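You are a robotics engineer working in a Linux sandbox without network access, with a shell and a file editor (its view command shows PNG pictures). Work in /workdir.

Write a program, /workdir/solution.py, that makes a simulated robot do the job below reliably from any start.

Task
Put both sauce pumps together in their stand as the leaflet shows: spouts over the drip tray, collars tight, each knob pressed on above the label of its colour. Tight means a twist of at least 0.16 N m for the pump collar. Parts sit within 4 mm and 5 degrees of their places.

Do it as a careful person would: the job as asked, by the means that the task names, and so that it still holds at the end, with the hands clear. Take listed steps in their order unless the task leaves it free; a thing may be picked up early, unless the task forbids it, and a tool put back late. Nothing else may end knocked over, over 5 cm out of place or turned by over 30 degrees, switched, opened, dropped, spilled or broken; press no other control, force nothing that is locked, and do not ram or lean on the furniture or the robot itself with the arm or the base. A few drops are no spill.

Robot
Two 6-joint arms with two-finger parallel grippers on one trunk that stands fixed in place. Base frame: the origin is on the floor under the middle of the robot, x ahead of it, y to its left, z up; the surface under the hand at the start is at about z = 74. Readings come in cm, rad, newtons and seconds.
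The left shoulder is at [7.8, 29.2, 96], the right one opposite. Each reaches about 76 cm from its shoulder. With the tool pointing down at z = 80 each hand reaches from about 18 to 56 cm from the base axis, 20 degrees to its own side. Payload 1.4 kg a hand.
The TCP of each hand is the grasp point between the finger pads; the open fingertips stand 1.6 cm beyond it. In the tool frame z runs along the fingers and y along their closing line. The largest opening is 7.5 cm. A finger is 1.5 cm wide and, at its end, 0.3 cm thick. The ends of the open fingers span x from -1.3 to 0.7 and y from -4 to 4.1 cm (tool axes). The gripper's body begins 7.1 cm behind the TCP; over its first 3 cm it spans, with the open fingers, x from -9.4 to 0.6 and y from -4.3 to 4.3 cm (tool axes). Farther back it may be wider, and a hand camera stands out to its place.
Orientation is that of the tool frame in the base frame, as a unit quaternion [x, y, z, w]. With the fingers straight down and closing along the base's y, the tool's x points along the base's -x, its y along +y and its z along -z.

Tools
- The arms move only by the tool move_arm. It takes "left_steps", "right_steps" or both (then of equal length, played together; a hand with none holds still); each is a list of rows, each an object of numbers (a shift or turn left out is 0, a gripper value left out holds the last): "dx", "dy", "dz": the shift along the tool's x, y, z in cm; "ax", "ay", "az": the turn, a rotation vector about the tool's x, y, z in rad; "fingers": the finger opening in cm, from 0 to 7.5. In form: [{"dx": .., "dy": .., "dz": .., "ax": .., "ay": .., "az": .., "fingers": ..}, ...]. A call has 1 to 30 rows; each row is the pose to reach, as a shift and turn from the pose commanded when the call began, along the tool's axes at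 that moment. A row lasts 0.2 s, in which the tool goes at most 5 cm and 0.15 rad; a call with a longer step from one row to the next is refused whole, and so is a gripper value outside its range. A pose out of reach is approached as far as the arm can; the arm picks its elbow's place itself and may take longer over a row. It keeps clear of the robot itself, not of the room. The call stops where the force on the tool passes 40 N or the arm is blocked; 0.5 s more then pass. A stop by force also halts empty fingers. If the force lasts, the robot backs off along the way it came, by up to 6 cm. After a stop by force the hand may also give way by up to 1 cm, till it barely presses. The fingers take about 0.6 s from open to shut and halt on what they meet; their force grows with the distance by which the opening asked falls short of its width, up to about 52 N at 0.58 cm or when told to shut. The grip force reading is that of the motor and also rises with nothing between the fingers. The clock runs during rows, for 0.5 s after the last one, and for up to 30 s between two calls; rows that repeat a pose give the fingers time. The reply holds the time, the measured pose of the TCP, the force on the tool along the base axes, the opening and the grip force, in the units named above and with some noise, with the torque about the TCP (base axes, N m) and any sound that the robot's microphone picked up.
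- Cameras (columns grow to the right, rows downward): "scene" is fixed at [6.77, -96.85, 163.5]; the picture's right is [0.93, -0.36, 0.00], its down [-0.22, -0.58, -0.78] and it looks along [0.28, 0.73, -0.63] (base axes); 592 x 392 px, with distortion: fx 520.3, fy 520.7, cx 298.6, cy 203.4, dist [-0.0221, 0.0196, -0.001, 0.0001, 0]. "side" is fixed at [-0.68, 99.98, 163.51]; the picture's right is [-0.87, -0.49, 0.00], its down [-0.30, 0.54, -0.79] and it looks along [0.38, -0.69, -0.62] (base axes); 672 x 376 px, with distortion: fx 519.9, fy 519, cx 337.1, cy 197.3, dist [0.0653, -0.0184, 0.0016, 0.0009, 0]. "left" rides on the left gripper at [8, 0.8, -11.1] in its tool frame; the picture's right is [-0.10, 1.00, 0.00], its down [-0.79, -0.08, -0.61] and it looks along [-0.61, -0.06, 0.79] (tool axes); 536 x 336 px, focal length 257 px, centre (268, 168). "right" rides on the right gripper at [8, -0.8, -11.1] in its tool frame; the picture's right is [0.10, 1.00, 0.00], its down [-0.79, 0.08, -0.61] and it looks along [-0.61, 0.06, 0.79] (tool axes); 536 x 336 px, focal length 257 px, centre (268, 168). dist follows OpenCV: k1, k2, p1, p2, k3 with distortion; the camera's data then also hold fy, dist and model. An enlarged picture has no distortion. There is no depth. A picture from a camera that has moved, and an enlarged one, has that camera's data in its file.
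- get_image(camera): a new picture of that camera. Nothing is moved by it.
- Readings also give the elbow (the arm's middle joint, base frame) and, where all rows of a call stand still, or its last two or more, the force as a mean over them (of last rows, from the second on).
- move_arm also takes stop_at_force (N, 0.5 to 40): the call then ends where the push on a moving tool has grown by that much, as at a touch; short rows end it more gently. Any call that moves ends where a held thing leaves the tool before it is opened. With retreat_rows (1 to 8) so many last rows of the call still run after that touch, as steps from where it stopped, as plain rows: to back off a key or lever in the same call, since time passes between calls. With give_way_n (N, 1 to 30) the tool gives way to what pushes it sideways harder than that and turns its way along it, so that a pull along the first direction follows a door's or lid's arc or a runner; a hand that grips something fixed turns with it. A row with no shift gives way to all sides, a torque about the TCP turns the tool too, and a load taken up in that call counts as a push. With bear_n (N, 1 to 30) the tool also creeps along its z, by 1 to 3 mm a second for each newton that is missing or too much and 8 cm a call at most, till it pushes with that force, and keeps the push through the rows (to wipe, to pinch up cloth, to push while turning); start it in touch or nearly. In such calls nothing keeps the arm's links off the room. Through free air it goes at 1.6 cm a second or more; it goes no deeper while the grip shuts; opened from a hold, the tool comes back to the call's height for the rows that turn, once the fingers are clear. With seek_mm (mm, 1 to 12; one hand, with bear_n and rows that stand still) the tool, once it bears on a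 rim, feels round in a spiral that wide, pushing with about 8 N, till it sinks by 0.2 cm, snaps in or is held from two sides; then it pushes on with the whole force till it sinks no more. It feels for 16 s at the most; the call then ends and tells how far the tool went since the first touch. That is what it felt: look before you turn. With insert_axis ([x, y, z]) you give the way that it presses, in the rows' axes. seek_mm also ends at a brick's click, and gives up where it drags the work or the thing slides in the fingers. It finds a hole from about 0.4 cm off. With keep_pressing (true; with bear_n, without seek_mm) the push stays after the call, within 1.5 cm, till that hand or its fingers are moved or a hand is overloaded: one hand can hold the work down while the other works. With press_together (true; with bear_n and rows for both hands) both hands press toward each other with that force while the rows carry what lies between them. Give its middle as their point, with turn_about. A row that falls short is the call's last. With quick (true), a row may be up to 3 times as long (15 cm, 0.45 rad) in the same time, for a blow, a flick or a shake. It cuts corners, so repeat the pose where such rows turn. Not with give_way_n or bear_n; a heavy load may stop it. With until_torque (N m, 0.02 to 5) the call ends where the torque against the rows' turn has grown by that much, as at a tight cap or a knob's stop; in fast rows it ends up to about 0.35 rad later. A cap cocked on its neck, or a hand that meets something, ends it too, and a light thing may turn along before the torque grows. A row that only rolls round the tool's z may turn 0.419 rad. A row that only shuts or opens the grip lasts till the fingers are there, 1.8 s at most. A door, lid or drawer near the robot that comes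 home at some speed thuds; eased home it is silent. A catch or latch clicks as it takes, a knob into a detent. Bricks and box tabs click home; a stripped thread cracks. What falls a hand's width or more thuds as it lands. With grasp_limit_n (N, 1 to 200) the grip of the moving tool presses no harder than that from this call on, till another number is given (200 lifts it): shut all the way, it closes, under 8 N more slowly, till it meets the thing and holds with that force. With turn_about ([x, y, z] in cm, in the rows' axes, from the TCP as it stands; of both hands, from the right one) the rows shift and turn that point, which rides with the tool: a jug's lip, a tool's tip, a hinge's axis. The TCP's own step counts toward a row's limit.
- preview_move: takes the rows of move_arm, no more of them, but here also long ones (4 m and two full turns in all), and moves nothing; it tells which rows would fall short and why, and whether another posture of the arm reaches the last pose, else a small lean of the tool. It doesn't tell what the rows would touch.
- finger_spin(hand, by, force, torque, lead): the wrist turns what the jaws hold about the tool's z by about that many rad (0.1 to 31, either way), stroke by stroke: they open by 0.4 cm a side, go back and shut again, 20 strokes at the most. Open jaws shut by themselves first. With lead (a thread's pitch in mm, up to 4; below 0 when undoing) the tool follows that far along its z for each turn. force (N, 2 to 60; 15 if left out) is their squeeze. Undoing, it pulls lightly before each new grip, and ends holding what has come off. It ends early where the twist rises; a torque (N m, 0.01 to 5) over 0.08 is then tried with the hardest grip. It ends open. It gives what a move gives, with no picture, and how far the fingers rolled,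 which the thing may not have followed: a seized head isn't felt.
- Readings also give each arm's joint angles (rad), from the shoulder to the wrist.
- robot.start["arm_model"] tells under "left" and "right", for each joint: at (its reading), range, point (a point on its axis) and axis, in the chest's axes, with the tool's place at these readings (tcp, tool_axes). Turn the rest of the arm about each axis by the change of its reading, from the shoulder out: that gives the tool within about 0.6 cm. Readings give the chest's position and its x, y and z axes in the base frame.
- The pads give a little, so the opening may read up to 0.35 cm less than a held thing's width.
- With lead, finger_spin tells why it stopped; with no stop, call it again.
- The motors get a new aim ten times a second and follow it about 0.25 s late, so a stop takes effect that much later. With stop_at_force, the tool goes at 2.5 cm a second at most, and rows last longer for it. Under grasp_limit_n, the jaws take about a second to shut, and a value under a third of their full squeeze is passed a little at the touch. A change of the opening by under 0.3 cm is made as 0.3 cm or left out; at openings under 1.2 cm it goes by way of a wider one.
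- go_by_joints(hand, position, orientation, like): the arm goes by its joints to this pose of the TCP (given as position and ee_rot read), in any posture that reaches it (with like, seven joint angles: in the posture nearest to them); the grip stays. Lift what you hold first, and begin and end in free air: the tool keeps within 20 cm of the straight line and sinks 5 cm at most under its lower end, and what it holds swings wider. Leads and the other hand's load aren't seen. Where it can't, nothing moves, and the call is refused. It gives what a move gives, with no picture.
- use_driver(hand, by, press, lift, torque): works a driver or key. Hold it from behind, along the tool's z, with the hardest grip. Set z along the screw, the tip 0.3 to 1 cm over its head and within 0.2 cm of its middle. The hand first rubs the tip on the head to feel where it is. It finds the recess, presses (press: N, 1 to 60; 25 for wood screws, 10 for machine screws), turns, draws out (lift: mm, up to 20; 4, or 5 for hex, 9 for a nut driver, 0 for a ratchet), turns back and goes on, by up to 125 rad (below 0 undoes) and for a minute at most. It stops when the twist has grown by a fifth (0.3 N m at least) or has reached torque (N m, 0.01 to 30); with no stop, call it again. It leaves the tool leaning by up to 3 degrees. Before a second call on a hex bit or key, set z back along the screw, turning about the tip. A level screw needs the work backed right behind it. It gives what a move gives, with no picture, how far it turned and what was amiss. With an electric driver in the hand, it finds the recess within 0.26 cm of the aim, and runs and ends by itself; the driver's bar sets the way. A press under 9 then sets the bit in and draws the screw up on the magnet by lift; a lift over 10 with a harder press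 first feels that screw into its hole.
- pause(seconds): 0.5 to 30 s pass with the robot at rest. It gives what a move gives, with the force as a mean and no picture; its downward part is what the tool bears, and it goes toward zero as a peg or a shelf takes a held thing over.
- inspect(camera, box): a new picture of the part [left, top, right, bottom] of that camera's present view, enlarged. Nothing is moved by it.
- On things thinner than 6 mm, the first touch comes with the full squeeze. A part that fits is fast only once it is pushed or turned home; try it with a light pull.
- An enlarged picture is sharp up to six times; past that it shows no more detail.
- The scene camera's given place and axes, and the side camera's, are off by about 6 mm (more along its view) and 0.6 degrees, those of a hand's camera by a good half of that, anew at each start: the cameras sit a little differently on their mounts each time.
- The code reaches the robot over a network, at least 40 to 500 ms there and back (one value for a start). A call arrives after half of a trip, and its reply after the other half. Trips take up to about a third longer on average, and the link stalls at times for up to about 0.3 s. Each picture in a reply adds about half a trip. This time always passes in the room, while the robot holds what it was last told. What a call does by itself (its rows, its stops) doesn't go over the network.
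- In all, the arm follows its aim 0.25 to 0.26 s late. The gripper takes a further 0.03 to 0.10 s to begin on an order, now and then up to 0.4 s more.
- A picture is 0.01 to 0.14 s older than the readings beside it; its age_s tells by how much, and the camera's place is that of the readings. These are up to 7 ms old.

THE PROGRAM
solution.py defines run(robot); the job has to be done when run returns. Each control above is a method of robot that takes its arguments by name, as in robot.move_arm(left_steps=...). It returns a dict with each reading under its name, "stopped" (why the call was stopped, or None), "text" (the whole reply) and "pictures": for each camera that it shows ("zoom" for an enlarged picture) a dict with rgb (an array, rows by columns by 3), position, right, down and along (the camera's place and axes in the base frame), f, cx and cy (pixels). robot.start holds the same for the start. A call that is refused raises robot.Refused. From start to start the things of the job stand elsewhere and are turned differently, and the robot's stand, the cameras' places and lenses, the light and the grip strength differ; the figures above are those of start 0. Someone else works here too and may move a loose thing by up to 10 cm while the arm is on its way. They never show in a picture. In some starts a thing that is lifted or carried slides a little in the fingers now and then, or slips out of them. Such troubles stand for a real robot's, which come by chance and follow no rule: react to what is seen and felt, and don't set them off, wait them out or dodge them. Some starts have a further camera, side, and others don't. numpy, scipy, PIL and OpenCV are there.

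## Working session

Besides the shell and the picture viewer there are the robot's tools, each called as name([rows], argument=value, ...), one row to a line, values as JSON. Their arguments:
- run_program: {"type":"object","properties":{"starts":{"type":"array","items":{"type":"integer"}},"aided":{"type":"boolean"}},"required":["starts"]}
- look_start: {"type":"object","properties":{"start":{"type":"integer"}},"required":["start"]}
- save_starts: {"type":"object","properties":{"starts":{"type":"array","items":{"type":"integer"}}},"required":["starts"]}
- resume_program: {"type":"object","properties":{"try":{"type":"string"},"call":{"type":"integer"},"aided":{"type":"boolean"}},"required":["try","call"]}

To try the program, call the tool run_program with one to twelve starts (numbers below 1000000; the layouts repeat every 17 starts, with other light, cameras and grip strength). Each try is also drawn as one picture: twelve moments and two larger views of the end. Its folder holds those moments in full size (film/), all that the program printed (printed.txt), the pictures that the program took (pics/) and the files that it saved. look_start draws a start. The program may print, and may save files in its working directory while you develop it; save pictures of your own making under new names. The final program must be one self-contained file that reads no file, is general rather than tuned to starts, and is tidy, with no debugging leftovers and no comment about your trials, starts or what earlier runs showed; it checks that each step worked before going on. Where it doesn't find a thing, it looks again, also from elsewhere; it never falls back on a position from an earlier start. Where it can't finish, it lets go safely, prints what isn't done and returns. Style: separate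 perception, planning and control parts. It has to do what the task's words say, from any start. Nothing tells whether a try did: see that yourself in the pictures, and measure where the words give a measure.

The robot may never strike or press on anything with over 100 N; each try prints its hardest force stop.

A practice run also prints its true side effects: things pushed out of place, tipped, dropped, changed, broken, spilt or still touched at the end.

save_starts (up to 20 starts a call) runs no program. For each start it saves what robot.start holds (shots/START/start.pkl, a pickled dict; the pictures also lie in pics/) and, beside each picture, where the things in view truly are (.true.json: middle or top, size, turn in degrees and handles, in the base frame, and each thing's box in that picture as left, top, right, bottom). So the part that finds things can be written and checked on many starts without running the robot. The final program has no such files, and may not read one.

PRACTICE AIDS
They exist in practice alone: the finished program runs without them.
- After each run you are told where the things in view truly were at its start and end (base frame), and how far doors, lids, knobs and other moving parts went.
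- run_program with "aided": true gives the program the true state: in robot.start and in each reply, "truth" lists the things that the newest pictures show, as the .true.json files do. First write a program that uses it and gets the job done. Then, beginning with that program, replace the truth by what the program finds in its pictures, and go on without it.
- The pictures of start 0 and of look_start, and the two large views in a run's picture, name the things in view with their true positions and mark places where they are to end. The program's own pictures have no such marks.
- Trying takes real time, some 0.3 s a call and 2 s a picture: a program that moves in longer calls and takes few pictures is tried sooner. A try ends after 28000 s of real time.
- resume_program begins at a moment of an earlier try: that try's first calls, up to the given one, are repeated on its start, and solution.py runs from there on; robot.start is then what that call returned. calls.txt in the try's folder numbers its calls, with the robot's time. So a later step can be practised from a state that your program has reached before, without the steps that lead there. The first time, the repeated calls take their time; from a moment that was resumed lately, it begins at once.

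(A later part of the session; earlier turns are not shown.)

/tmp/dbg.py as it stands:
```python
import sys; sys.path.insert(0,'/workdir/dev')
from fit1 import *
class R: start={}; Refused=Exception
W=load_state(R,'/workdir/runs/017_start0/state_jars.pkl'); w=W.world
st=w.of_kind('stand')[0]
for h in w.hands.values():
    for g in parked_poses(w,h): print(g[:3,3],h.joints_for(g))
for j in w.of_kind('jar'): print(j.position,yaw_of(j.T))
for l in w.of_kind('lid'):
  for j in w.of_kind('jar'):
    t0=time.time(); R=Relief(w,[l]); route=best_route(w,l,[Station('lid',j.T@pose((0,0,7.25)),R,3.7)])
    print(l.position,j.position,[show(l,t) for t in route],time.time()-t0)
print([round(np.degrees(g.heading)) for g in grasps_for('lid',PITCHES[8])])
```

```bash
cd /workdir; sed -n 1,170p src/j_skills.py
```

```text
from i_control import *  # build:drop
TR = []  # build:drop

# ---------------------------------------------------------------- skills: looking round


class Lost(Trouble):
    """A thing is not where it was thought to be."""

    def __init__(self, thing):
        super().__init__(f"the {thing.kind} is not where it was")
        self.thing = thing


def around(frame, radius, low, high):
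    return apply(frame, [(x, y, z) for x in (-radius, radius) for y in (-radius, radius) for z in (low, high)])


class Worker:
    """Both arms and all cameras."""

    VIEWS = ((30, 34, 101, 0, 10), (44, 20, 100, -25, 14), (54, 36, 98, 5, 25))
    MORE_VIEWS = ((36, 12, 100, -55, 10), (52, 22, 97, -50, 35), (32, 40, 98, -45, 30), (44, 40, 99, 20, 14), (24, 24, 98, -10, 8))

    def __init__(self, world):
        self.world, self.finder = world, Finder(world)
        self.arms = {hand: Arm(world, hand) for hand in world.hands.values()}
        self.fixed_cameras = [camera for camera in world.cameras.values() if camera.carrier is None]
        self.snapped = set()

    def log(self, *what):  # build:drop
        pass  # build:drop

    def park(self, hand, busy=()):
        """Draw the hand back, with its camera on the stand; or aside, if the other hand needs room for the poses busy."""
        base = hand.kinematics.base * [1, 1, 0]
        position = base + [19.8, 3 * hand.side, 96]
        toward = next((stand.position for stand in self.world.of_kind("stand")), (55, 0, 0)) - position
        goal = pose(position, tool_rotation(math.atan2(toward[1], toward[0]), 0.87))
        other, q = self.other(hand), hand.rough_joints(goal)
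        postures = [other.rough_joints(shifted(T, rise * UP)) for T in busy for rise in (0, 6, 12)]
        if any(posture is not None and arms_apart(hand, q, other, posture) < 15 for posture in postures):
            goal = flat_pose(*base, 0.9 * hand.side) @ pose(-base) @ goal
        if gap(goal, hand.T)[0] > 4:
            self.arms[hand].travel(goal, fingers=OPEN)

    def other(self, hand):
        return next(other for other in self.arms if other is not hand)

    def park_all(self):
        for hand in sorted(self.arms, key=lambda hand: hand.T[1, 3] * hand.side):
            self.park(hand)

    def make_room(self, hand, *goals):
        self.park(self.other(hand), [hand.T, *goals])

    def survey_from_afar(self):
        for camera in self.fixed_cameras:
            for middle in (-26, 26):
                self.finder.survey(camera, np.array(lattice((26, 55, 84), middle + np.array([-28, 0, 28]), TABLE + 3)))

    def visit(self, hand, views, until):
        for x, y, z, heading, pitch in views:
            if until():
                break
            rotation = tool_rotation(math.radians(heading * hand.side), math.radians(pitch))
            try:
                self.arms[hand].travel(pose((x, y * hand.side, z), rotation))
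            except Trouble:
                continue
            self.finder.survey(self.world.cameras[hand.name])
        self.park(hand)

    def explore(self):
        """The first look round: it finds the things and the obstacles, and how the arms and cameras truly stand."""
        for hand in self.arms:
            self.world.find_fingers(hand)
        self.park_all()
        self.survey_from_afar()
        for hand in self.arms:
            self.visit(hand, self.VIEWS, until=lambda: False)
            self.finder.survey(self.world.cameras[hand.name])
        self.world.ground.explain(self.world.things)
        self.search(lambda: not self.finder.missing() and self.finder.labels_read())

    def search(self, found):
        """Look from ever more places until found() holds."""
        if found():
            return
        self.park_all()
        for stray, camera in itertools.product(list(self.finder.strays), self.world.cameras.values()):
            if stray in self.finder.strays:
                self.finder.survey(camera, around(flat_pose(*stray.position[:2], TABLE), 14, 0, 8))
        if not found():
            self.survey_from_afar()
        for views in (self.VIEWS, self.MORE_VIEWS):
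            for hand in self.arms:
                self.visit(hand, views, until=found)
        self.world.ground.explain(self.world.things)

    def look_again(self, things):
        """Check the obstacles and these loose things anew, from all sides."""
        self.search(lambda: False)
        for thing in things:
            self.find_again(thing)

    def review(self, views, things):
        """Fit parts that a touch may have moved within their play."""
        def loosen(scale):
            for thing in things:
                thing.jolt(thing.T, scale * np.array(PLAY.get(thing.kind, np.zeros(6))))
        return self.world.refit(views, things, loosen)

    def locate(self, views, thing, frame, sigmas):
        """Find a thing that may have moved by about sigmas, along and about the axes of frame."""
        before = self.world.belief.save()
        if self.world.refit(views, [thing], lambda scale: thing.jolt(frame, scale * np.array(sigmas))).get(thing, 1) < 0.42:
            self.world.belief.restore(before)
            raise Lost(thing)
        if self.world.tell_apart(views, thing):
            raise Lost(thing)

    def find_again(self, thing):
        """See that a loose thing is still about where it was."""
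        views = self.world.views(thing.points())
        self.world.fit(views, [other for other in self.world.things if other is not thing])
        self.locate(views, thing, flat_pose(*thing.position), [0.1, 0.1, 0, 0, 0, 0.015 * thing.shows_yaw()])

    def take_stock(self, things):
        """Glance over these loose things; one is gone if the bare table shows where it stood."""
        views = self.world.views(np.vstack([thing.points() for thing in things]), self.fixed_cameras) if things else {}
        support = self.world.fit(views, things + self.world.of_kind("stand"))
        for thing in things:
            if support.get(thing, 1) < 0.5 and any(Sight(self.world, *view).shows_table_at(thing.points()) for view in views.items()):
                raise Lost(thing)

    def hover(self, hand, thing, tool, rise, opening):
        """Bring the hand over the pose tool (in the thing's frame), and see that all is still as planned."""
        planned, arm = thing.T, self.arms[hand]
        arm.travel(shifted(thing.T @ tool, rise * UP), fingers=opening)
        self.find_again(thing)
        if gap(planned, thing.T)[0] > 1.2:
            raise Lost(thing)
        self.take_stock([other for other in self.world.of_kind("rack", *SUPPORTS) if other.carrier is None and other is not thing])
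        arm.settle(shifted(thing.T @ tool, rise * UP), within=0.15, rounds=3)

    def draw_nearer(self, thing, pull):
        """Slide a thing out from where it can't be grasped; it has to be searched for afterwards."""
        hand, arm = pull.hand, self.arms[pull.hand]
        self.make_room(hand, thing.T @ pull.tool)
        self.hover(hand, thing, pull.tool, 3, 0.0)
        start = thing.T @ pull.tool
        arm.settle(shifted(start, 0.5 * UP), within=0.12, rounds=3)
        arm.bear(start, 1, apply(start, PAD))
        self.log("pressed", TR, (inverse(start) @ hand.T)[:3, 3])  # build:drop
        arm.sweep([shifted(start, s * pull.shift) for s in np.linspace(0, 1, 24)], -1.0 * UP)
        self.log("pulled", hand.T[:3, 3] - start[:3, 3], pull.shift)  # build:drop
        arm.glide(shifted(hand.T, 4 * UP), 0.8)
        self.finder.lose(thing, shifted(thing.T, pull.shift))


PLAY = {"jar": [0.06, 0.06, 0.004, 0.001, 0.001, 0.008], "lid": [0.04, 0.04, 0.015, 0.002, 0.002, 0.01],
        "barrel": [0.01, 0.01, 0.015, 0.002, 0.002, 0], "plunger": [0.01, 0.01, 0.02, 0.004, 0.004, 0],
        "collar": [0.02, 0.02, 0.05, 0.005, 0.005, 0], "knob": [0.03, 0.03, 0.03, 0.005, 0.005, 0]}


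# ---------------------------------------------------------------- skills: carrying and fitting


def heading_of(tool):
```

```bash
cd /workdir; sed -n 170,515p src/j_skills.py
```

```text
def heading_of(tool):
    return math.atan2(-tool[0, 1], tool[1, 1])


class Carry:
    """One hand takes a thing, brings it to a socket, fits it there and lets go."""

    SLIP = [0.2, 0.01, 0.2, 0.005, 0.04, 0.005]

    def __init__(self, worker, thing, transfer):
        self.worker, self.world, self.thing = worker, worker.world, thing
        self.hand, self.arm, self.grasp, self.swing = transfer.hand, worker.arms[transfer.hand], transfer.pick, transfer.swing
        self.origin = Socket(thing.kind, None, thing.position, rest=pose(rotation=thing.T[:3, :3]))
        self.aim(transfer.socket, transfer.place.tool)

    def aim(self, socket, tool):
        self.socket, self.placing = socket, socket.seat() @ tool

    def run(self):
        self.worker.make_room(self.hand, self.thing.T @ self.swing @ self.grasp.tool, self.placing)
        self.take()
        self.bring()
        self.insert()
        if self.thing.kind == "knob" and self.socket.support is not None:
            self.press()
        self.let_go()
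        self.check()

    def rise(self, tool):
        """How far the hand has to go up from this pose for its fingers to be clear of the thing."""
        return max(0.0, self.thing.points()[:, 2].max() - apply(tool, (0, 0, 1.6))[2]) + 2.2

    def take(self):
        thing, hand, arm, hold = self.thing, self.hand, self.arm, self.grasp.hold
        tool = lambda: thing.T @ self.swing @ self.grasp.tool
        self.worker.hover(hand, thing, self.swing @ self.grasp.tool, self.rise(tool()), hold.opening)
        arm.glide(tool())
        views = self.world.views(thing.points(), [self.world.cameras[hand.name]])
        if self.world.fit(views, [thing]).get(thing, 1) < 0.3 or self.world.tell_apart(views, thing):
            raise Lost(thing)
        arm.settle(tool(), within=0.1, rounds=4)
        arm.set_fingers(0)
        self.worker.log("closed", hand.opening, TR)  # build:drop
        if not self.holds():
            raise Trouble(f"the fingers missed the {thing.kind}")
        self.attach()
        lifted = shifted(hand.T, 4 * UP)
        arm.glide(lifted, 1.0, tremor=0)
        self.worker.log("lifted", (hand.T - lifted)[:3, 3], 1000 * (arm.joints_for(lifted) - hand.q))  # build:drop
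        arm.learn(lifted)

    def holds(self):
        return -0.4 < self.hand.opening - self.grasp.hold.width < 0.25 and self.hand.opening > 0.1

    def attach(self):
        """The pads have centred and squared the thing."""
        thing, hand, hold = self.thing, self.hand, self.grasp.hold
        thing.value = thing.value @ self.swing
        thing.jolt(thing.T, [0, 0, 1.5 * tilt_of(self.swing), 0, 0, 0])
        thing.hand_to(hand)
        pads, into = hand.T @ pose(PAD), thing.value
        thing.jolt(pads, [0.06, 0.3, 0.06, 0.05, 0.012, 0.05])
        rows = thing.motion_in(hand, pads)
        matrix, residual = [rows[1]], [-apply(into, self.grasp.contact[:3, 3])[1]]
        for line in [UP] + [cross(self.grasp.tool[:3, 1], UP)] * bool(hold.headings):
            matrix.append(cross(into[:3, :3] @ line, [0, 1, 0]) @ rows[3:])
            residual.append(-into[1, :3] @ line)
        self.world.belief.measure(np.array(matrix), np.array(residual), [0.04, 0.012, 0.015][:len(matrix)])

    def look(self):
        """See from all sides where the socket is, and where the thing sits in the fingers now."""
        if not self.holds():
            raise Lost(self.thing)
        views = self.world.views(self.scene())
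        self.worker.review(views, self.socket.supports())
        self.worker.locate(views, self.thing, self.hand.T @ pose(PAD), self.SLIP)
        self.worker.log("in hand", (self.thing.value @ self.grasp.tool)[:3, 3], np.degrees(rotvec(self.thing.value @ self.grasp.tool)))  # build:drop

    def tool(self, height, offset=np.eye(4)):
        """The hand's pose that has the thing this high over its seat."""
        goal, out = shifted(self.socket.seat() @ offset, height * UP), inverse(self.thing.value)
        if self.thing.shape.period == 0:
            goal = goal @ flat_pose(0, 0, 0, heading_of(inverse(goal) @ self.placing) - heading_of(out))
        return goal @ out

    def off_seat(self):
        return inverse(self.socket.seat()) @ self.thing.T

    def height(self):
        return self.thing.position[2] - self.socket.seat()[2, 3]

    def scene(self):
        """The points worth a close look: the thing and the socket's mouth."""
        socket, shape = self.socket, self.thing.shape
        mouth = socket.tip + socket.depth
        return np.vstack([self.thing.points(), around(socket.seat(), 0.6 * shape.radius if shape.period else 3, mouth - 3, mouth)])

    def line_up(self, height, offset=np.eye(4)):
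        """Look from all sides, then steer the thing's tip to this height over the seat."""
        self.look()
        self.arm.settle(self.tool(height, offset), apply(self.thing.value, self.socket.tip * UP), 0.07)
        self.worker.log("lined up", TR, self.off_seat()[:3, 3], 10 * self.thing.doubt(self.socket.support, self.thing.T)[:3])  # build:drop

    def bring(self):
        socket, arm = self.socket, self.arm
        mouth = socket.tip + socket.depth
        arm.travel(shifted(self.tool(mouth + 2.5), socket.standoff), self.thing)
        self.worker.log("arrived", (self.hand.T - shifted(self.tool(mouth + 2.5), socket.standoff))[:3, 3])  # build:drop
        self.worker.make_room(self.hand, self.tool(0))
        self.look()
        near = shifted(self.tool(mouth + 0.8), 0.3 * socket.standoff)
        arm.glide(near)
        arm.learn(near)
        if socket.support is not None:
            self.line_up(mouth + 0.5)
        if socket.tip:
            arm.settle(self.tool(socket.depth + 0.5), apply(self.thing.value, socket.tip * UP), 0.07)

    def sink(self, offset):
        """Let the thing down step by step; returns whether it got to its seat."""
        arm, depth = self.arm, self.socket.depth
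        while self.height() > 0.15:
            before = self.height()
            step = 0.8 if before > depth - 0.4 else min(2.0, before + 0.2)
            arm.glide(self.tool(before - step, offset), 0.4)
            self.worker.log("down", self.off_seat()[:3, 3], step)  # build:drop
            if before - self.height() < 0.6 * step and self.height() > 0.15:
                before = self.height()
                arm.bear(self.tool(before - 0.15, offset), 3, self.thing.position)
                self.worker.log("bear", self.off_seat()[:3, 3])  # build:drop
                if before - self.height() < 0.25:
                    return self.height() < self.socket.slack
        arm.bear(self.tool(self.height() - 0.1, offset), 3, self.thing.position)
        return True

    def insert(self):
        offset = np.eye(4)
        for miss in range(7):
            if self.sink(offset) or self.socket.support is None:
                return
            height = self.height() + 0.6
            self.arm.glide(self.tool(height))
            size, angle = 0.06 * min(miss, 3), 2.4 * miss
            offset = flat_pose(size * math.cos(angle), size * math.sin(angle), 0, 0.07 * size * (-1) ** miss)
            self.line_up(height, offset)
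        raise Trouble(f"the {self.thing.kind} does not go in")

    def press(self):
        """Push straight down, ever harder, until the thing snaps home."""
        for newtons in (17, 22, 28):
            if self.arm.push(self.thing.position, newtons):
                return self.worker.snapped.add(self.socket.support)
            self.line_up(self.height())
        raise Trouble(f"the {self.thing.kind} does not snap on")

    def let_go(self):
        self.arm.glide(self.hand.T)
        self.thing.hand_to(self.socket.support)
        self.arm.set_fingers(self.grasp.hold.opening)
        self.arm.glide(shifted(self.hand.T, self.rise(self.hand.T) * UP), 0.8)

    def check(self):
        """See where the thing has come to rest."""
        thing, socket = self.thing, self.socket
        sway, upright = np.array([0.12, 0.12, 0.25, 0.03, 0.03, 0.015 * bool(thing.shape.period)]), not tilt_of(socket.rest)
        if upright and socket.support is None:
            thing.jolt(thing.T, 3 * sway)
            self.rest([0.02, 0.003, 0.003])
            sway[2:5] = 0
        views = self.world.views(self.scene())
        self.worker.review(views, socket.supports())
        self.worker.locate(views, thing, thing.T, sway)
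        self.worker.log("released", self.off_seat()[:3, 3], np.degrees(rotvec(self.off_seat())))  # build:drop
        if upright and socket.holds(thing):
            self.rest([0.3 * socket.slack, 0.015, 0.015])

    def rest(self, sigmas):
        """The thing stands level in its seat."""
        off, frame = self.off_seat(), pose(self.thing.position, self.socket.seat()[:3, :3])
        rows = self.thing.motion_in(self.socket.support, frame)[2:5]
        self.world.belief.measure(rows, np.array([-off[2, 3], off[1, 2], -off[0, 2]]), sigmas)

    def put_aside(self):
        """Set the held thing down, by feel, on a free place or else where it came from."""
        relief, thing, options = Relief(self.world), self.thing, [(9.0, self.origin, self.grasp.tool)]
        for spot in table_spots(thing, relief):
            for heading in [self.grasp.heading] if thing.shape.period else np.radians(range(-60, 61, 20)):
                tool = flat_pose(0, 0, 0, heading - self.grasp.heading) @ self.grasp.tool
                options.append((grasp_cost(self.hand, relief, spot.T @ tool, self.grasp.hold, 6), spot.socket, tool))
        for cost, socket, tool in sorted(options, key=lambda option: option[0]):
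            self.aim(socket, tool)
            if math.isfinite(cost) and PathFinder(self.world, self.hand, thing).legs_to(self.tool(3)):
                self.arm.travel(self.tool(3), thing)
                self.arm.settle(self.tool(1), within=0.15, rounds=2)
                self.insert()
                return self.let_go()
        raise Trouble(f"there is no place to set the {thing.kind} down")


# ---------------------------------------------------------------- skills: screwing


class Screwing:
    """Turns a collar down with a grip so light that the fingers slip once it is tight, then tests the twist."""

    LEAD, HOME = 0.31, 1.7
    LIGHT_GRIP, FIRM_GRIP, TEST_TWIST, LEAST_TWIST = 10.0, 25.0, 0.42, 0.3

    def __init__(self, worker, collar, lid, axis):
        self.worker, self.world, self.collar, self.lid, self.axis = worker, worker.world, collar, lid, axis
        self.hold = HOLDS["collar"][0]
        sweep = best_sweep(self.world, collar, apply(lid.T, (NECK_X, 0, self.HOME)))
        if sweep is None:
            raise Trouble("no hand can turn the collar")
        self.hand, self.pitch, self.first, self.last = sweep
        self.arm, self.middle = worker.arms[self.hand], (self.first + self.last) / 2
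        self.stack = [collar, lid, lid.carrier, lid.carrier.carrier]
        self.worker.log("sweep", self.hand.name, np.degrees(sweep[1:]))  # build:drop

    def tool(self, heading, position=None):
        return flat_pose(*(self.collar.position if position is None else position)) @ Grasp(self.hold, heading, self.pitch).tool

    def on_axis(self, turned=0.0):
        """Where the collar belongs in the stand, at the height it has after turning by so much."""
        return np.append(self.axis()[:2], self.collar.position[2] + self.LEAD * turned / (2 * math.pi))

    def height(self):
        return apply(inverse(self.lid.T), self.collar.position)[2]

    def look(self, everyone=True):
        cameras = None if everyone else [self.world.cameras[self.hand.name]]
        self.worker.review(self.world.views(around(self.collar.T, 6, -2, 4), cameras), self.stack)

    def approach(self):
        self.worker.make_room(self.hand, self.tool(self.first), self.tool(self.last))
        self.arm.travel(shifted(self.tool(self.middle), 5 * UP), fingers=self.hold.opening)
        self.look()
        self.arm.settle(shifted(self.tool(self.middle), 5 * UP), within=0.2, rounds=2)
        self.arm.glide(self.tool(self.middle))

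    def leave(self):
        self.swing_to(self.middle)
        self.arm.glide(shifted(self.hand.T, 6 * UP), 0.8)
        self.look()

    def swing_to(self, heading):
        now = heading_of(self.hand.T)
        if abs(heading - now) > 0.1:
            self.arm.follow([self.tool(h) for h in np.linspace(now, heading, 2 + int(abs(heading - now) / 0.1))[1:]])

    def grip(self, heading, newtons):
        self.swing_to(heading)
        self.arm.settle(self.tool(heading), within=0.15, rounds=3)
        self.arm.set_fingers(0, newtons)
        if abs(self.hand.opening - self.hold.width) > 0.4:
            raise Trouble("the fingers missed the collar")

    def release(self):
        self.arm.glide(self.hand.T)
        self.arm.set_fingers(self.hold.opening)

    def stroke(self, start, end, grip, push):
        self.grip(start, grip)
        headings = np.linspace(start, end, 2 + int(abs(end - start) / 0.08))
        drift = (self.collar.position - self.on_axis()) * np.linspace(1, -3, len(headings)).clip(0)[:, None]
        self.arm.sweep([self.tool(h, self.on_axis(h - start) + d) for h, d in zip(headings, drift)], -push * UP)
        self.release()
        sinking = self.LEAD * (end - start) / (2 * math.pi)
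        self.collar.nudge(np.array([0, 0, max(sinking, min(0, self.HOME - self.height())), 0, 0, 0]))
        self.look(everyone=False)
        self.worker.log("stroke", TR, "grip %.0f height %.2f" % (grip, self.height()), self.collar.position - self.on_axis())  # build:drop

    def withstands(self):
        """Whether the collar, firmly held, twice bears a good twist without giving way."""
        self.grip(self.middle + 0.15, self.FIRM_GRIP)
        at, twists = self.collar.position, []
        while len(twists) < 6 and min(twists[-2:] + [len(twists) - 1]) < self.LEAST_TWIST:
            self.arm.glide(self.tool(heading_of(self.hand.T)), wrench=(0, 0, -2, 0, 0, -self.TEST_TWIST), at=at)
            twists.append(-self.arm.wrench(at)[5])
            TR.append(round(self.arm.reply[self.hand.name + "_wrist_torque"][2], 2))  # build:drop
        self.worker.log("twists", np.array(twists), TR[-len(twists):])  # build:drop
        self.release()
        self.look()
        return min(twists[-2:]) >= self.LEAST_TWIST

    def tighten(self):
        self.collar.hand_to(self.lid)
        self.approach()
        grip, heights = self.LIGHT_GRIP, [self.height()]
        for count in range(60):
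            home = self.height() < self.HOME + 0.04
            self.stroke(self.first, max(self.last, self.first - 0.9) if home else self.last, grip, 4 if self.height() > 2.1 else 2)
            if count % 5 == 4:
                self.look()
            heights.append(self.height())
            if home or self.stalled(heights):
                heights = [self.height()]
                if not self.withstands():
                    grip = min(1.15 * grip, 1.6 * self.LIGHT_GRIP)
                elif self.height() > self.HOME + 0.2:
                    self.back_off()
                else:
                    return self.straighten()
        raise Trouble("the collar does not get tight")

    def stalled(self, heights):
        """Whether the last turn has failed to bring the collar down."""
        strokes = 1 + int(5 / (self.first - self.last))
        return len(heights) > strokes and heights[-1 - strokes] - heights[-1] < 0.08

    def back_off(self):
        """Undo a collar that has jammed on its way."""
        for _ in range(1 + int(5 / (self.first - self.last))):
            self.stroke(self.last, self.first, self.FIRM_GRIP, 1)

    def astray(self):
        """How far the pump is from the middle of its bay, and by how much it is turned."""
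        return np.linalg.norm(self.collar.position - self.on_axis()), wrap(yaw_of(self.lid.T) - yaw_of(self.stack[-1].T))

    def is_straight(self):
        shift, turn = self.astray()
        self.worker.log("astray", round(shift, 2), round(math.degrees(turn), 1), self.collar.position - self.on_axis())  # build:drop
        return shift < 0.15 and abs(turn) < 0.03

    def straighten(self):
        """Bring the pump back to the middle of its play, by the collar."""
        for _ in range(4):
            if self.is_straight():
                break
            self.grip(self.middle, self.LIGHT_GRIP)
            self.look()
            before, at = self.hand.T, self.collar.position
            goal = flat_pose(*self.on_axis(), -self.astray()[1]) @ pose(-at) @ before
            self.arm.settle(goal, apply(inverse(before), at), 0.07, 4)
            self.worker.log("centred", TR)  # build:drop
            moved = self.hand.T @ inverse(before)
            self.arm.set_fingers(self.hold.opening)
            dragged = flat_pose(*apply(moved, at)[:2], at[2], yaw_of(moved)) @ pose(-at) @ self.lid.T
            self.lid.value = inverse(self.lid.carrier.T) @ dragged
            self.lid.jolt(self.collar.T, [0.1, 0.1, 0, 0, 0, 0.025])
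            self.look()
        self.leave()
```

```bash
cd /workdir; cat src/i_control.py; sed -n 137,267p src/f_world.py
```

```text
from h_planning import *  # build:drop

# ---------------------------------------------------------------- control


class Trouble(Exception):
    """A step did not work as planned."""


class Arm:
    """Drives one soft arm so that its hand gets to true poses.

    The command is the wanted joint readings, plus a learnt bias against sag, plus the offset that makes the
    joints' springs give a wanted force. A small tremor keeps the joints from sticking.
    """

    STIFFNESS = np.array([80.0, 80.0, 80.0, 10.0, 10.0, 10.0])
    TREMOR = np.array([9, 21, -19, 21, 12, 12]) / 1000
    SLACK = np.array([1.2, 4.5, 1.5, 1.5, 1.2, 1.2]) / 1000
    MOST_BIAS = np.array([8, 20, 20, 40, 25, 12]) / 1000

    def __init__(self, world, hand):
        self.world, self.hand, self.kinematics = world, hand, hand.kinematics
        self.command, self.bias, self.lead = hand.q.copy(), np.zeros(6), np.zeros(6)
        self.reply = world.robot.start

    def send(self, commands, fingers=None, **options):
        """Play these joint commands, a row each, with one opening or one for each. Returns whether all rows ran."""
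        openings = np.broadcast_to(fingers, len(commands))
        for first in range(0, len(commands), 30):
            rows, start = [], inverse(self.kinematics.forward(self.command))
            for q, opening in zip(commands[first:first + 30], openings[first:]):
                step = start @ self.kinematics.forward(q)
                rows.append(dict(zip(("dx", "dy", "dz", "ax", "ay", "az"), map(float, [*step[:3, 3], *rotvec(step)]))))
                if opening is not None:
                    rows[-1]["fingers"] = float(opening)
            self.call(self.world.robot.move_arm, **{self.hand.name + "_steps": rows}, **options)
            if self.reply["stopped"] or any("out of reach" in key for key in self.reply):
                self.stay()
                return False
            self.command = q
        return True

    def call(self, control, **arguments):
        try:
            self.reply = control(**arguments)
        except self.world.robot.Refused as refusal:
            raise Trouble(f"a move was refused ({refusal})") from refusal
        self.world.read(self.reply)

    def stay(self):
        """After a move that ended early, make the command agree with where the arm is."""
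        self.command, T = self.hand.q.copy(), self.hand.nominal
        if not self.reply["stopped"]:
            self.call(self.world.robot.go_by_joints, hand=self.hand.name, position=T[:3, 3].tolist(),
                      orientation=Rotation.from_matrix(T[:3, :3]).as_quat().tolist(),
                      like=list(self.reply[self.hand.name + "_joint angles"]))

    def go(self, commands, fingers=None):
        if not self.send(commands, fingers):
            raise Trouble(self.reply["stopped"] or "the arm fell short of a pose")

    def paced(self, path, speed):
        """Commands along a joint path at up to speed (cm a row), easing in and out."""
        path = np.vstack([self.command, path])
        poses = [self.kinematics.forward(q) for q in path]
        lengths = np.array([max(d, 30 * a, 1e-6) for d, a in map(gap, poses, poses[1:])])
        along = np.concatenate([[0], np.cumsum(lengths)])
        s = np.linspace(0, 1, 2 + int(1.25 * along[-1] / speed))[1:]
        s = s - 0.25 * np.sin(2 * math.pi * s) / (2 * math.pi)
        return np.column_stack([np.interp(s * along[-1], along, column) for column in path.T])

    def offset_for(self, q, wrench, at):
        """The command offset with which the hand exerts wrench (N, N m) at the point at."""
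        points, axes, _ = self.kinematics.joints_in_space(q)
        return (cross(axes, at - points) @ wrench[:3] / 100 + axes @ wrench[3:]) / self.STIFFNESS

    def shiver(self, commands, strength=1.0):
        """The commands with the tremor laid over them; it dies away at the last one."""
        sizes = np.concatenate([[0.5], np.full(len(commands) - 1, 0.9), np.linspace(1, 0.3, 7), [0]])
        commands = np.vstack([commands] + [commands[-1]] * 8)
        return commands + (sizes * (-1.0) ** np.arange(len(sizes))[::-1])[:, None] * strength * self.TREMOR

    def error(self, goal, point):
        """How far a point (tool frame) is from where goal would have it, and the turn that is missing."""
        T = self.hand.T
        return apply(goal, point) - apply(T, point), rotvec(goal[:3, :3] @ T[:3, :3].T)

    def joints_for(self, goal):
        q = self.hand.joints_for(goal)
        if self.kinematics.margin(q) < 0:
            raise Trouble("a pose is out of reach")
        return q

    def travel(self, goal, held=None, fingers=None):
        legs = PathFinder(self.world, self.hand, held, fingers).legs_to(goal)
        if legs is None:
            raise Trouble("there is no free way for the hand")
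        path = np.array([self.hand.q, *itertools.chain(*legs)]) + self.bias
        self.lean_towards(path[-1] - path[max(-4, -len(path))])
        commands = self.paced(path[1:], 2.5 if held else 3.5)
        opens = fingers is not None and fingers > self.hand.opening
        top = np.linalg.norm(commands - path[len(legs[0]) + opens * len(legs[1])], axis=1).argmin()
        self.go(commands, [None] * top + [fingers] * (len(commands) - top))

    def lean_towards(self, change):
        self.lead = np.where(np.abs(change) > 0.0016, self.SLACK * np.sign(change), self.lead)

    def glide(self, goal, speed=0.5, tremor=1.0, wrench=None, at=None):
        """Go straight to the goal, slowly; with a wrench, exert it there on the point at."""
        path = straight_path(self.hand, self.hand.T, goal)
        if path is None:
            raise Trouble("a pose is out of reach")
        self.lean_towards(path[-1] - self.hand.q)
        offset = 0 if wrench is None else self.offset_for(path[-1], np.array(wrench, float), at)
        commands = self.paced(np.array(path) + self.bias + self.lead + offset, speed)
        self.go(self.shiver(commands, tremor) if np.any(tremor) else commands)

    def bear(self, goal, newtons, at):
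        self.glide(goal, 0.3, wrench=(0, 0, -newtons, 0, 0, 0), at=at)

    def follow(self, poses):
        """Go briskly through these poses."""
        self.go(self.paced(np.array([self.joints_for(T) for T in poses]) + self.bias, 3.0))

    def sweep(self, poses, force):
        """Go through these poses, a row each, while the pads exert this force."""
        path = np.array([self.joints_for(T) for T in poses])
        lead = self.SLACK * np.tanh(np.gradient(path, axis=0) / 0.003)
        offsets = [self.offset_for(q, np.append(force, (0, 0, 0)), apply(T, PAD)) for q, T in zip(path, poses)]
        self.lead = lead[-1]
        self.go(self.shiver(path + self.bias + lead + offsets)[[*range(len(path) - 1), -1]])

    def push(self, at, newtons):
        """Press down on the point at and ease off again; returns whether something was heard to snap."""
        rest = self.hand.q + self.bias
        offset = self.offset_for(self.hand.q, np.array([0, 0, -newtons, 0, 0, 0]), at)
        share = np.concatenate([np.linspace(0.15, 1, 12), np.ones(4), np.linspace(1, 0, 9)])
        self.send(rest + share[:, None] * offset + 0.5 * (share > 0)[:, None] * np.outer((-1.0) ** np.arange(len(share)), self.TREMOR))
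        return any(sound in str(self.reply.get("heard")) for sound in ("snap", "click"))

    def wrench(self, at):
        """The force and torque that the joints' springs exert on the point at."""
        springs = np.array([self.offset_for(self.hand.q, axis, at) for axis in np.eye(6)]).T
        usual, friction = np.diag(np.square([4, 4, 5, 0.15, 0.15, 1.0])), np.diag(np.square([2, 4, 3, 3, 2, 2]) / 1e6)
        stretch = self.command - self.bias - self.lead - self.hand.q
        return usual @ springs.T @ np.linalg.solve(springs @ usual @ springs.T + friction, stretch)

    def withdraw(self):
        """Stop pushing, open the fingers a little and lift them off whatever they are at."""
        hand = self.hand
        if hand.T[2, 3] < TABLE + 19:
            self.send(self.paced([hand.q + self.bias], 1.0))
            self.set_fingers(min(OPEN, hand.opening + 1.5))
            path = straight_path(hand, hand.T, shifted(hand.T, 5 * UP))
            if path is not None:
                self.send(self.paced(np.array(path) + self.bias, 1.0))

    def learn(self, goal, gain=0.5):
        step = gain * np.clip(self.joints_for(goal) - self.hand.q, -0.015, 0.015)
        self.bias = np.clip(self.bias + step, -self.MOST_BIAS, self.MOST_BIAS)

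    def settle(self, goal, point=(0, 0, 0), within=0.08, rounds=6):
        """Move on in free air until the point (tool frame) is near its place."""
        for k in range(rounds + 1):
            shift, turn = self.error(goal, point)
            miss = max(np.linalg.norm(shift * [1, 1, 0.4]), 5 * np.linalg.norm(turn))
            self.trace(k, shift, turn, miss)  # build:drop
            if k > 1 and miss > 0.9:
                raise Trouble("something holds the hand back")
            if miss < within or k == rounds:
                return
            off = np.abs(self.joints_for(goal) - self.hand.q) / self.TREMOR
            self.glide(goal, tremor=np.clip(off / 0.12, 0.3, 1) if k else 1.0)
            self.learn(goal)

    def trace(self, *what):  # build:drop
        pass  # build:drop

    def set_fingers(self, opening, limit=200.0):
        self.send([self.command] * 3, opening, grasp_limit_n=limit)
class World:
    """All that is known of the scene, kept up to date by fitting it to pictures."""

    def __init__(self, robot):
        self.robot, self.belief = robot, Belief()
        self.hands = {name: Hand(self.belief, name, robot.start) for name in HANDS}
        self.cameras = {name: Camera(self.belief, name, data, self.hands.get(name))
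                        for name, data in robot.start["pictures"].items()}
        self.things, self.ground = [], None

    def read(self, reply):
        for hand in self.hands.values():
            hand.read(reply)

    def add(self, kind, T, sigmas):
        self.things.append(Thing(self.belief, kind, T, sigmas))
        return self.things[-1]

    def remove(self, thing, saved=None):
        """Forget a thing; with saved, go back to the belief from before it was added."""
        self.things.remove(thing)
        self.belief.drop(thing)
        if saved is not None:
            self.belief.restore(saved)

    def floor_at(self, point):
        """How high above the table a loose thing stands at this point."""
        inside = [section_distance(STAND_PLAN, apply(inverse(stand.T), point)[:2]) < 0 for stand in self.of_kind("stand")]
        return STAND_FLOOR if any(inside) else 0.0

    def of_kind(self, *kinds):
        return [thing for thing in self.things if thing.kind in kinds]

    def is_taken(self, shape, T, besides=None):
        """Whether a thing at T would be inside one that is known."""
        points = apply(T, shape.surface(1.5))
        near = [t for t in self.things if t is not besides and gap(t.T, T)[0] < 2 * (t.shape.radius + shape.radius)]
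        return any(t.shape is shape and gap(t.T, T)[0] < 2
                   or np.mean(t.shape.distance(apply(inverse(t.T), points)) < -0.05) > 0.12 for t in near)

    def blockers(self):
        return self.things + list(self.hands.values()) + [hand.links() for hand in self.hands.values()]

    def outlines(self, thing, T, views):
        """What these views would show of the thing, were it at T."""
        blockers = [(body.shape, body.T) for body in self.blockers() if body is not thing]
        outlines = [Outline(picture, camera.T, thing.shape, T, blockers) for camera, picture in views.items()]
        return [outline for outline in outlines if len(outline)]

    def share_in_sight(self, thing, views):
        """How much of the thing's outline the best of these views has clear of other things."""
        return max((len(outline) / outline.unblocked for outline in self.outlines(thing, thing.T, views)), default=0)

    def tell_apart(self, views, thing):
        """Move a fitted thing to that one of its look-alike places which the views bear out best; returns whether it moved."""
        def evidence(shift):
            outlines = self.outlines(thing, thing.T @ pose(shift), views)
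            return sum((outline.met(*outline.match(1.5)[:2]) - 0.45).sum() / len(outline) ** 0.3 for outline in outlines)
        best = max([(0, 0, 0), *thing.shape.alike], key=evidence) if thing.shape.alike else (0, 0, 0)
        thing.value = thing.value @ pose(best)
        return any(best)

    def picture(self, camera, box):
        picture = Picture(self.robot.inspect(camera=camera.name, box=box)["pictures"]["zoom"])
        hand = camera.carrier
        if hand is not None:
            hand.rounding, hand.known = inverse(hand.nominal) @ picture.stated @ inverse(camera.mount), None
        return picture

    def views(self, points, cameras=None):
        """Close pictures of these points, from each camera that has them in view."""
        boxes = {camera: camera.frame(points) for camera in cameras or self.cameras.values()}
        return {camera: self.picture(camera, box) for camera, box in boxes.items() if box is not None}

    def align(self, views, things, widest=200.0):
        alignment = Alignment(self.belief, views, things, self.blockers()).run(widest)
        good = alignment.score > 0.3 and alignment.surprise < 6 + len(views)
        self.note(alignment, good)  # build:drop
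        if good:
            alignment.accept()
        else:
            alignment.reject()
            alignment.score, alignment.support = 0.0, dict.fromkeys(alignment.support, 0.0)
        return alignment

    def fit(self, views, things, widest=200.0):
        """Fit the belief to the views; returns, for each thing in sight, how well its edges were met."""
        return self.align(views, things, widest).support

    def refit(self, views, things, loosen, enough=0.68):
        """Fit things that may have moved; loosen(scale) widens the belief by so many times what is usual.

        A wider guess doubts the arms too, and counts only where it explains the views clearly better.
        """
        before, outcomes = self.belief.save(), []
        for k, scale in enumerate((1, 3, 8)):
            self.belief.restore(before)
            loosen(scale)
            for hand in self.hands.values():
                self.belief.loosen(hand, (scale - 1) * np.concatenate([0.02 * Hand.SIGMAS[:24], 0.5 * Hand.PLAY]))
            alignment = self.align(views, things)
            outcomes.append((alignment.score - 0.05 * k, self.belief.save(), alignment.support))
            if min(alignment.support.values(), default=1) > enough:
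                break
        _, after, support = max(outcomes, key=lambda outcome: outcome[0])
        self.belief.restore(after)
        return support

    def note(self, alignment, good):  # build:drop
        pass  # build:drop

    def find_fingers(self, hand):
        """Fit the hand's camera to its own open fingers."""
        views = self.views(apply(hand.T, [(0, y, z) for y in (-6, 6) for z in (-3.5, 3.5)]), [self.cameras[hand.name]])
        alignment = Alignment(self.belief, views, [Rider(finger_edges(hand.opening), hand)], []).run()
        self.note(alignment, alignment.score > 0.6)  # build:drop
        if alignment.score > 0.6:
            alignment.accept()
        else:
            alignment.reject()


class Rider:
    """A shape that is fixed to a hand."""

    def __init__(self, shape, hand):
        self.shape, self.hand, self.twist = shape, hand, hand.twist

    @property
    def T(self):
        return self.hand.T
```

```bash
cd /workdir; cat dev/dbg.py | head -220; cat dev/stub_all.py
```

```text
"""dev hooks for the whole job"""
import os; os.environ.setdefault('OPENBLAS_NUM_THREADS','1')
import sys,time,pickle,signal,traceback; sys.path[:0]=['/workdir/src','/workdir/dev']
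import j_skills,k_job
from k_job import *
from models import from_truth
from ex import watchdog
cv2.setNumThreads(1); np.set_printoptions(precision=2,suppress=True,linewidth=250)
N=[0]; R=[None]; T0=time.time(); TR=j_skills.TR
OUT=open('log.txt','a',buffering=1) if 'runs' in os.getcwd() else sys.stdout
def P(*a): print(f'[{R[0].n if R[0] else 0}]',*a,file=OUT)
def note(self,a,good):
    if not a.views or not a.things: return
    N[0]+=1; ims=[]
    for c,pic in a.views.items():
        im=pic.rgb[...,::-1].copy()
        for (cc,t),o in a.outlines.items():
            for p in o.pixels if cc is c else (): cv2.circle(im,tuple(np.rint(p*16).astype(int)),11,(0,255,0) if good else (0,0,255),-1,cv2.LINE_AA,4)
        ims.append(cv2.resize(im,(im.shape[1]*336//im.shape[0],336),interpolation=cv2.INTER_AREA))
    cv2.imwrite(f'v{R[0].n:04d}_{N[0]:04d}.jpg',np.hstack(ims),[1,80])
    name=lambda t:getattr(t,'kind','fing')[:4]
    P(f'     v{N[0]} {"".join(c.name[:2] for c in a.views)} s{a.score:.2f} u{a.surprise:.1f}','' if good else 'REJ',' '.join(name(t)+'/'.join('%.0f'%(100*m) for (c,tt),m in a.met.items() if tt is t) for t in list(a.support)[:5]))
def audit(world):
    """compare the belief with the truth, where there is one"""
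    out=[]
    for t in world.things:
        c=[x for x in R[0].truth or () if x['name'].endswith(t.kind) and any(k in x['name'] for k in('pump','sauce','drip')) and t.kind in CENTRE]
        if c and R[0].n-R[0].told<6:
            p=apply(t.T,CENTRE[t.kind]); x=min(c,key=lambda x:np.linalg.norm(p-x['centre'])); d=x['centre']-p
            if np.linalg.norm(d)<12: out.append((t,d,x))
    return out
CENTRE=dict(jar=(0,0,4),lid=(-1.85,0,2.8),barrel=(0,0,5.05),plunger=(0,0,6.7),tray=(0,0,.9),collar=(0,0,1.4),knob=(0,0,1.5))
_locate=Worker.locate
def locate(s,views,thing,*a):
    try: _locate(s,views,thing,*a)
    finally:
        A=audit(s.world); off=np.median([d for _,d,_ in A],0) if len(A)>2 else 0
        for t,d,x in A:
            if t is thing: P('     truth' if np.linalg.norm(d-off)<.35 else 'OFF TRUTH',t.kind,(d-off),'tilt',x.get('tilt'),round(np.degrees(tilt_of(t.T))))
Worker.locate=locate
World.note=note
_refit=World.refit; DUMPS=[0]
def refit(s,views,things,loosen,*a):
    before=s.belief.save(); sup=_refit(s,views,things,loosen,*a)
    if min(sup.values(),default=1)<.6 and DUMPS[0]<6 and R[0] and not a:
        DUMPS[0]+=1; after=s.belief.save(); s.belief.restore(before); r=s.robot; s.robot=None; g=s.ground; s.ground=None
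        for t in s.things: t.shape=None
        raw={c:(cv2.imencode('.png',p.rgb)[1],p.f,p.centre,p.stated) for c,p in views.items()}
        pickle.dump((s,raw,things,R[0].truth),open(f'poor_{R[0].n:04d}_{DUMPS[0]}.pkl','wb')); s.robot=r; s.ground=g
        for t in s.things: t.shape=SHAPES[t.kind]
        s.belief.restore(after)
    return sup
World.refit=refit
def load_poor(path):
    w,raw,things,truth=pickle.load(open(path,'rb'))
    for t in w.things: t.shape=SHAPES[t.kind]
    views={c:Picture(dict(rgb=cv2.imdecode(b,1),f=f,cx=ce[0]+.5,cy=ce[1]+.5,position=S[:3,3],right=S[:3,0],down=S[:3,1],along=S[:3,2])) for c,(b,f,ce,S) in raw.items()}
    return w,views,things,truth
def _log(s,*a):
    if a[0]=='MOVE':
        _,t,tr=a; S=tr.socket.seat()
        a=('MOVE',t.kind,t.position.round(),round(np.degrees(yaw_of(t.T))),'tilt',round(np.degrees(tilt_of(t.T))),'cost %.1f'%tr.cost,tr.hand.name,'p',round(np.degrees(tr.pick.pitch)),'h',round(np.degrees(wrap(yaw_of(t.T)+tr.pick.heading))),round(np.degrees(wrap(yaw_of(S)+tr.place.heading))),'to',S[:3,3].round(),round(np.degrees(yaw_of(S))),'t%.0f'%(time.time()-T0))
    P(*a) if str(a[0]).isupper() else P('  ',*a)
    if a[0]=='TROUBLE': print(R[0].n,*a)
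Worker.log=_log
def _trace(s,k,sh,tu,miss):
    if k==0: TR.clear()
    TR.append(round(10*float(miss),1))
Arm.trace=_trace
def _way(s,gaps,up,across,down):
    z=[s.hand.pose_at(q)[2,3] for q in [s.hand.q,*across,down[0]]]
    P('   way',getattr(s.held,'kind','empty'),gaps,len(up),len(down),'z %.0f %.0f %.0f'%(z[0],max(z),z[-1]))
PathFinder.note=_way
Finder.verdict=lambda s,kind,thing,score,rough,fine:P('   FOUND' if fine>.6 else '   no   ',kind,thing.position.round(1),'tilt %.0f %.2f %.2f %.2f'%(np.degrees(tilt_of(thing.T)),score,rough,fine))
class Counted:
    def __init__(s,robot,n=0): s._r=robot; s.n=n; s.start=robot.start; s.Refused=robot.Refused; s.truth=robot.start.get('truth'); s.told=n; R[0]=s
    def __getattr__(s,name):
        f=getattr(s._r,name)
        def g(**k):
            r=f(**k); s.n+=1
            if r.get('truth'): s.truth=[x for x in (s.truth or ()) if s.n-s.told<2 and not any(x['name']==y['name'] and np.linalg.norm(np.subtract(x['centre'],y['centre']))<1.5 for y in r['truth'])]+r['truth']; s.told=s.n
            if r.get('heard'): P('HEARD',r['heard'])
            if any('out of reach' in k for k in r): P('SHORT',[(k,r[k]) for k in r if 'out of reach' in k])
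            if r.get('stopped'): P('STOP',r['stopped'][:150])
            return r
        return g
def draw_ground(w,name='ground.png'):
    Rf=Relief(w); h=np.clip((Rf.layers[0]-74)*9,0,255).astype(np.uint8); im=cv2.applyColorMap(h,cv2.COLORMAP_JET); im[(h==0)&~Rf.table]=0
    cv2.imwrite(name,im[::-1,::-1])
def checkpoint(job,name):
    w=job.world; r=w.robot; w.robot=None; c=job.carry; job.carry=None
    if name=='explored': draw_ground(w)
    for a in job.worker.arms.values(): a.reply={k:v for k,v in a.reply.items() if k not in('pictures','truth')}
    for t in w.things+list(job.finder.strays): t.shape=None
    pickle.dump((job,r.n),open(f'state_{r.n:04d}_{name}.pkl','wb')); w.robot=r; job.carry=c
    for t in w.things+list(job.finder.strays): t.shape=SHAPES[t.kind]
    P('SAVED',name)
    if name in STOP: raise SystemExit
STOP=set()
Job.checkpoint=checkpoint
def load(robot,path):
    job,n=pickle.load(open(path,'rb')); job.failed=[]; job.finder.__dict__.setdefault('strays',{}); job.finder.__dict__.setdefault('merits',{}); job.worker.__dict__.setdefault('snapped',set()); job.world.robot=Counted(robot,n) if robot else None
    for t in job.world.things+list(job.finder.strays): t.shape=SHAPES[t.kind]
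    return job
def main(robot,state=None,limit=2400,no_side=False,then=None):
    watchdog(limit)
    if state: job=load(robot,state)
    else:
        if no_side: robot.start['pictures'].pop('side',None)
        job=Job(Counted(robot))
    try:
        (then(job) if then else job.steps() if state else job.do()); print('DONE',R[0].n,round(time.time()-T0),round(time.process_time()))
    except Trouble as e:
        P(traceback.format_exc()); job.give_up(e)
    except SystemExit as e: print('EXIT',e,R[0].n)
import sys; sys.path.insert(0,'/workdir/dev')
from dbg import *
def run(robot):
    main(robot)
```

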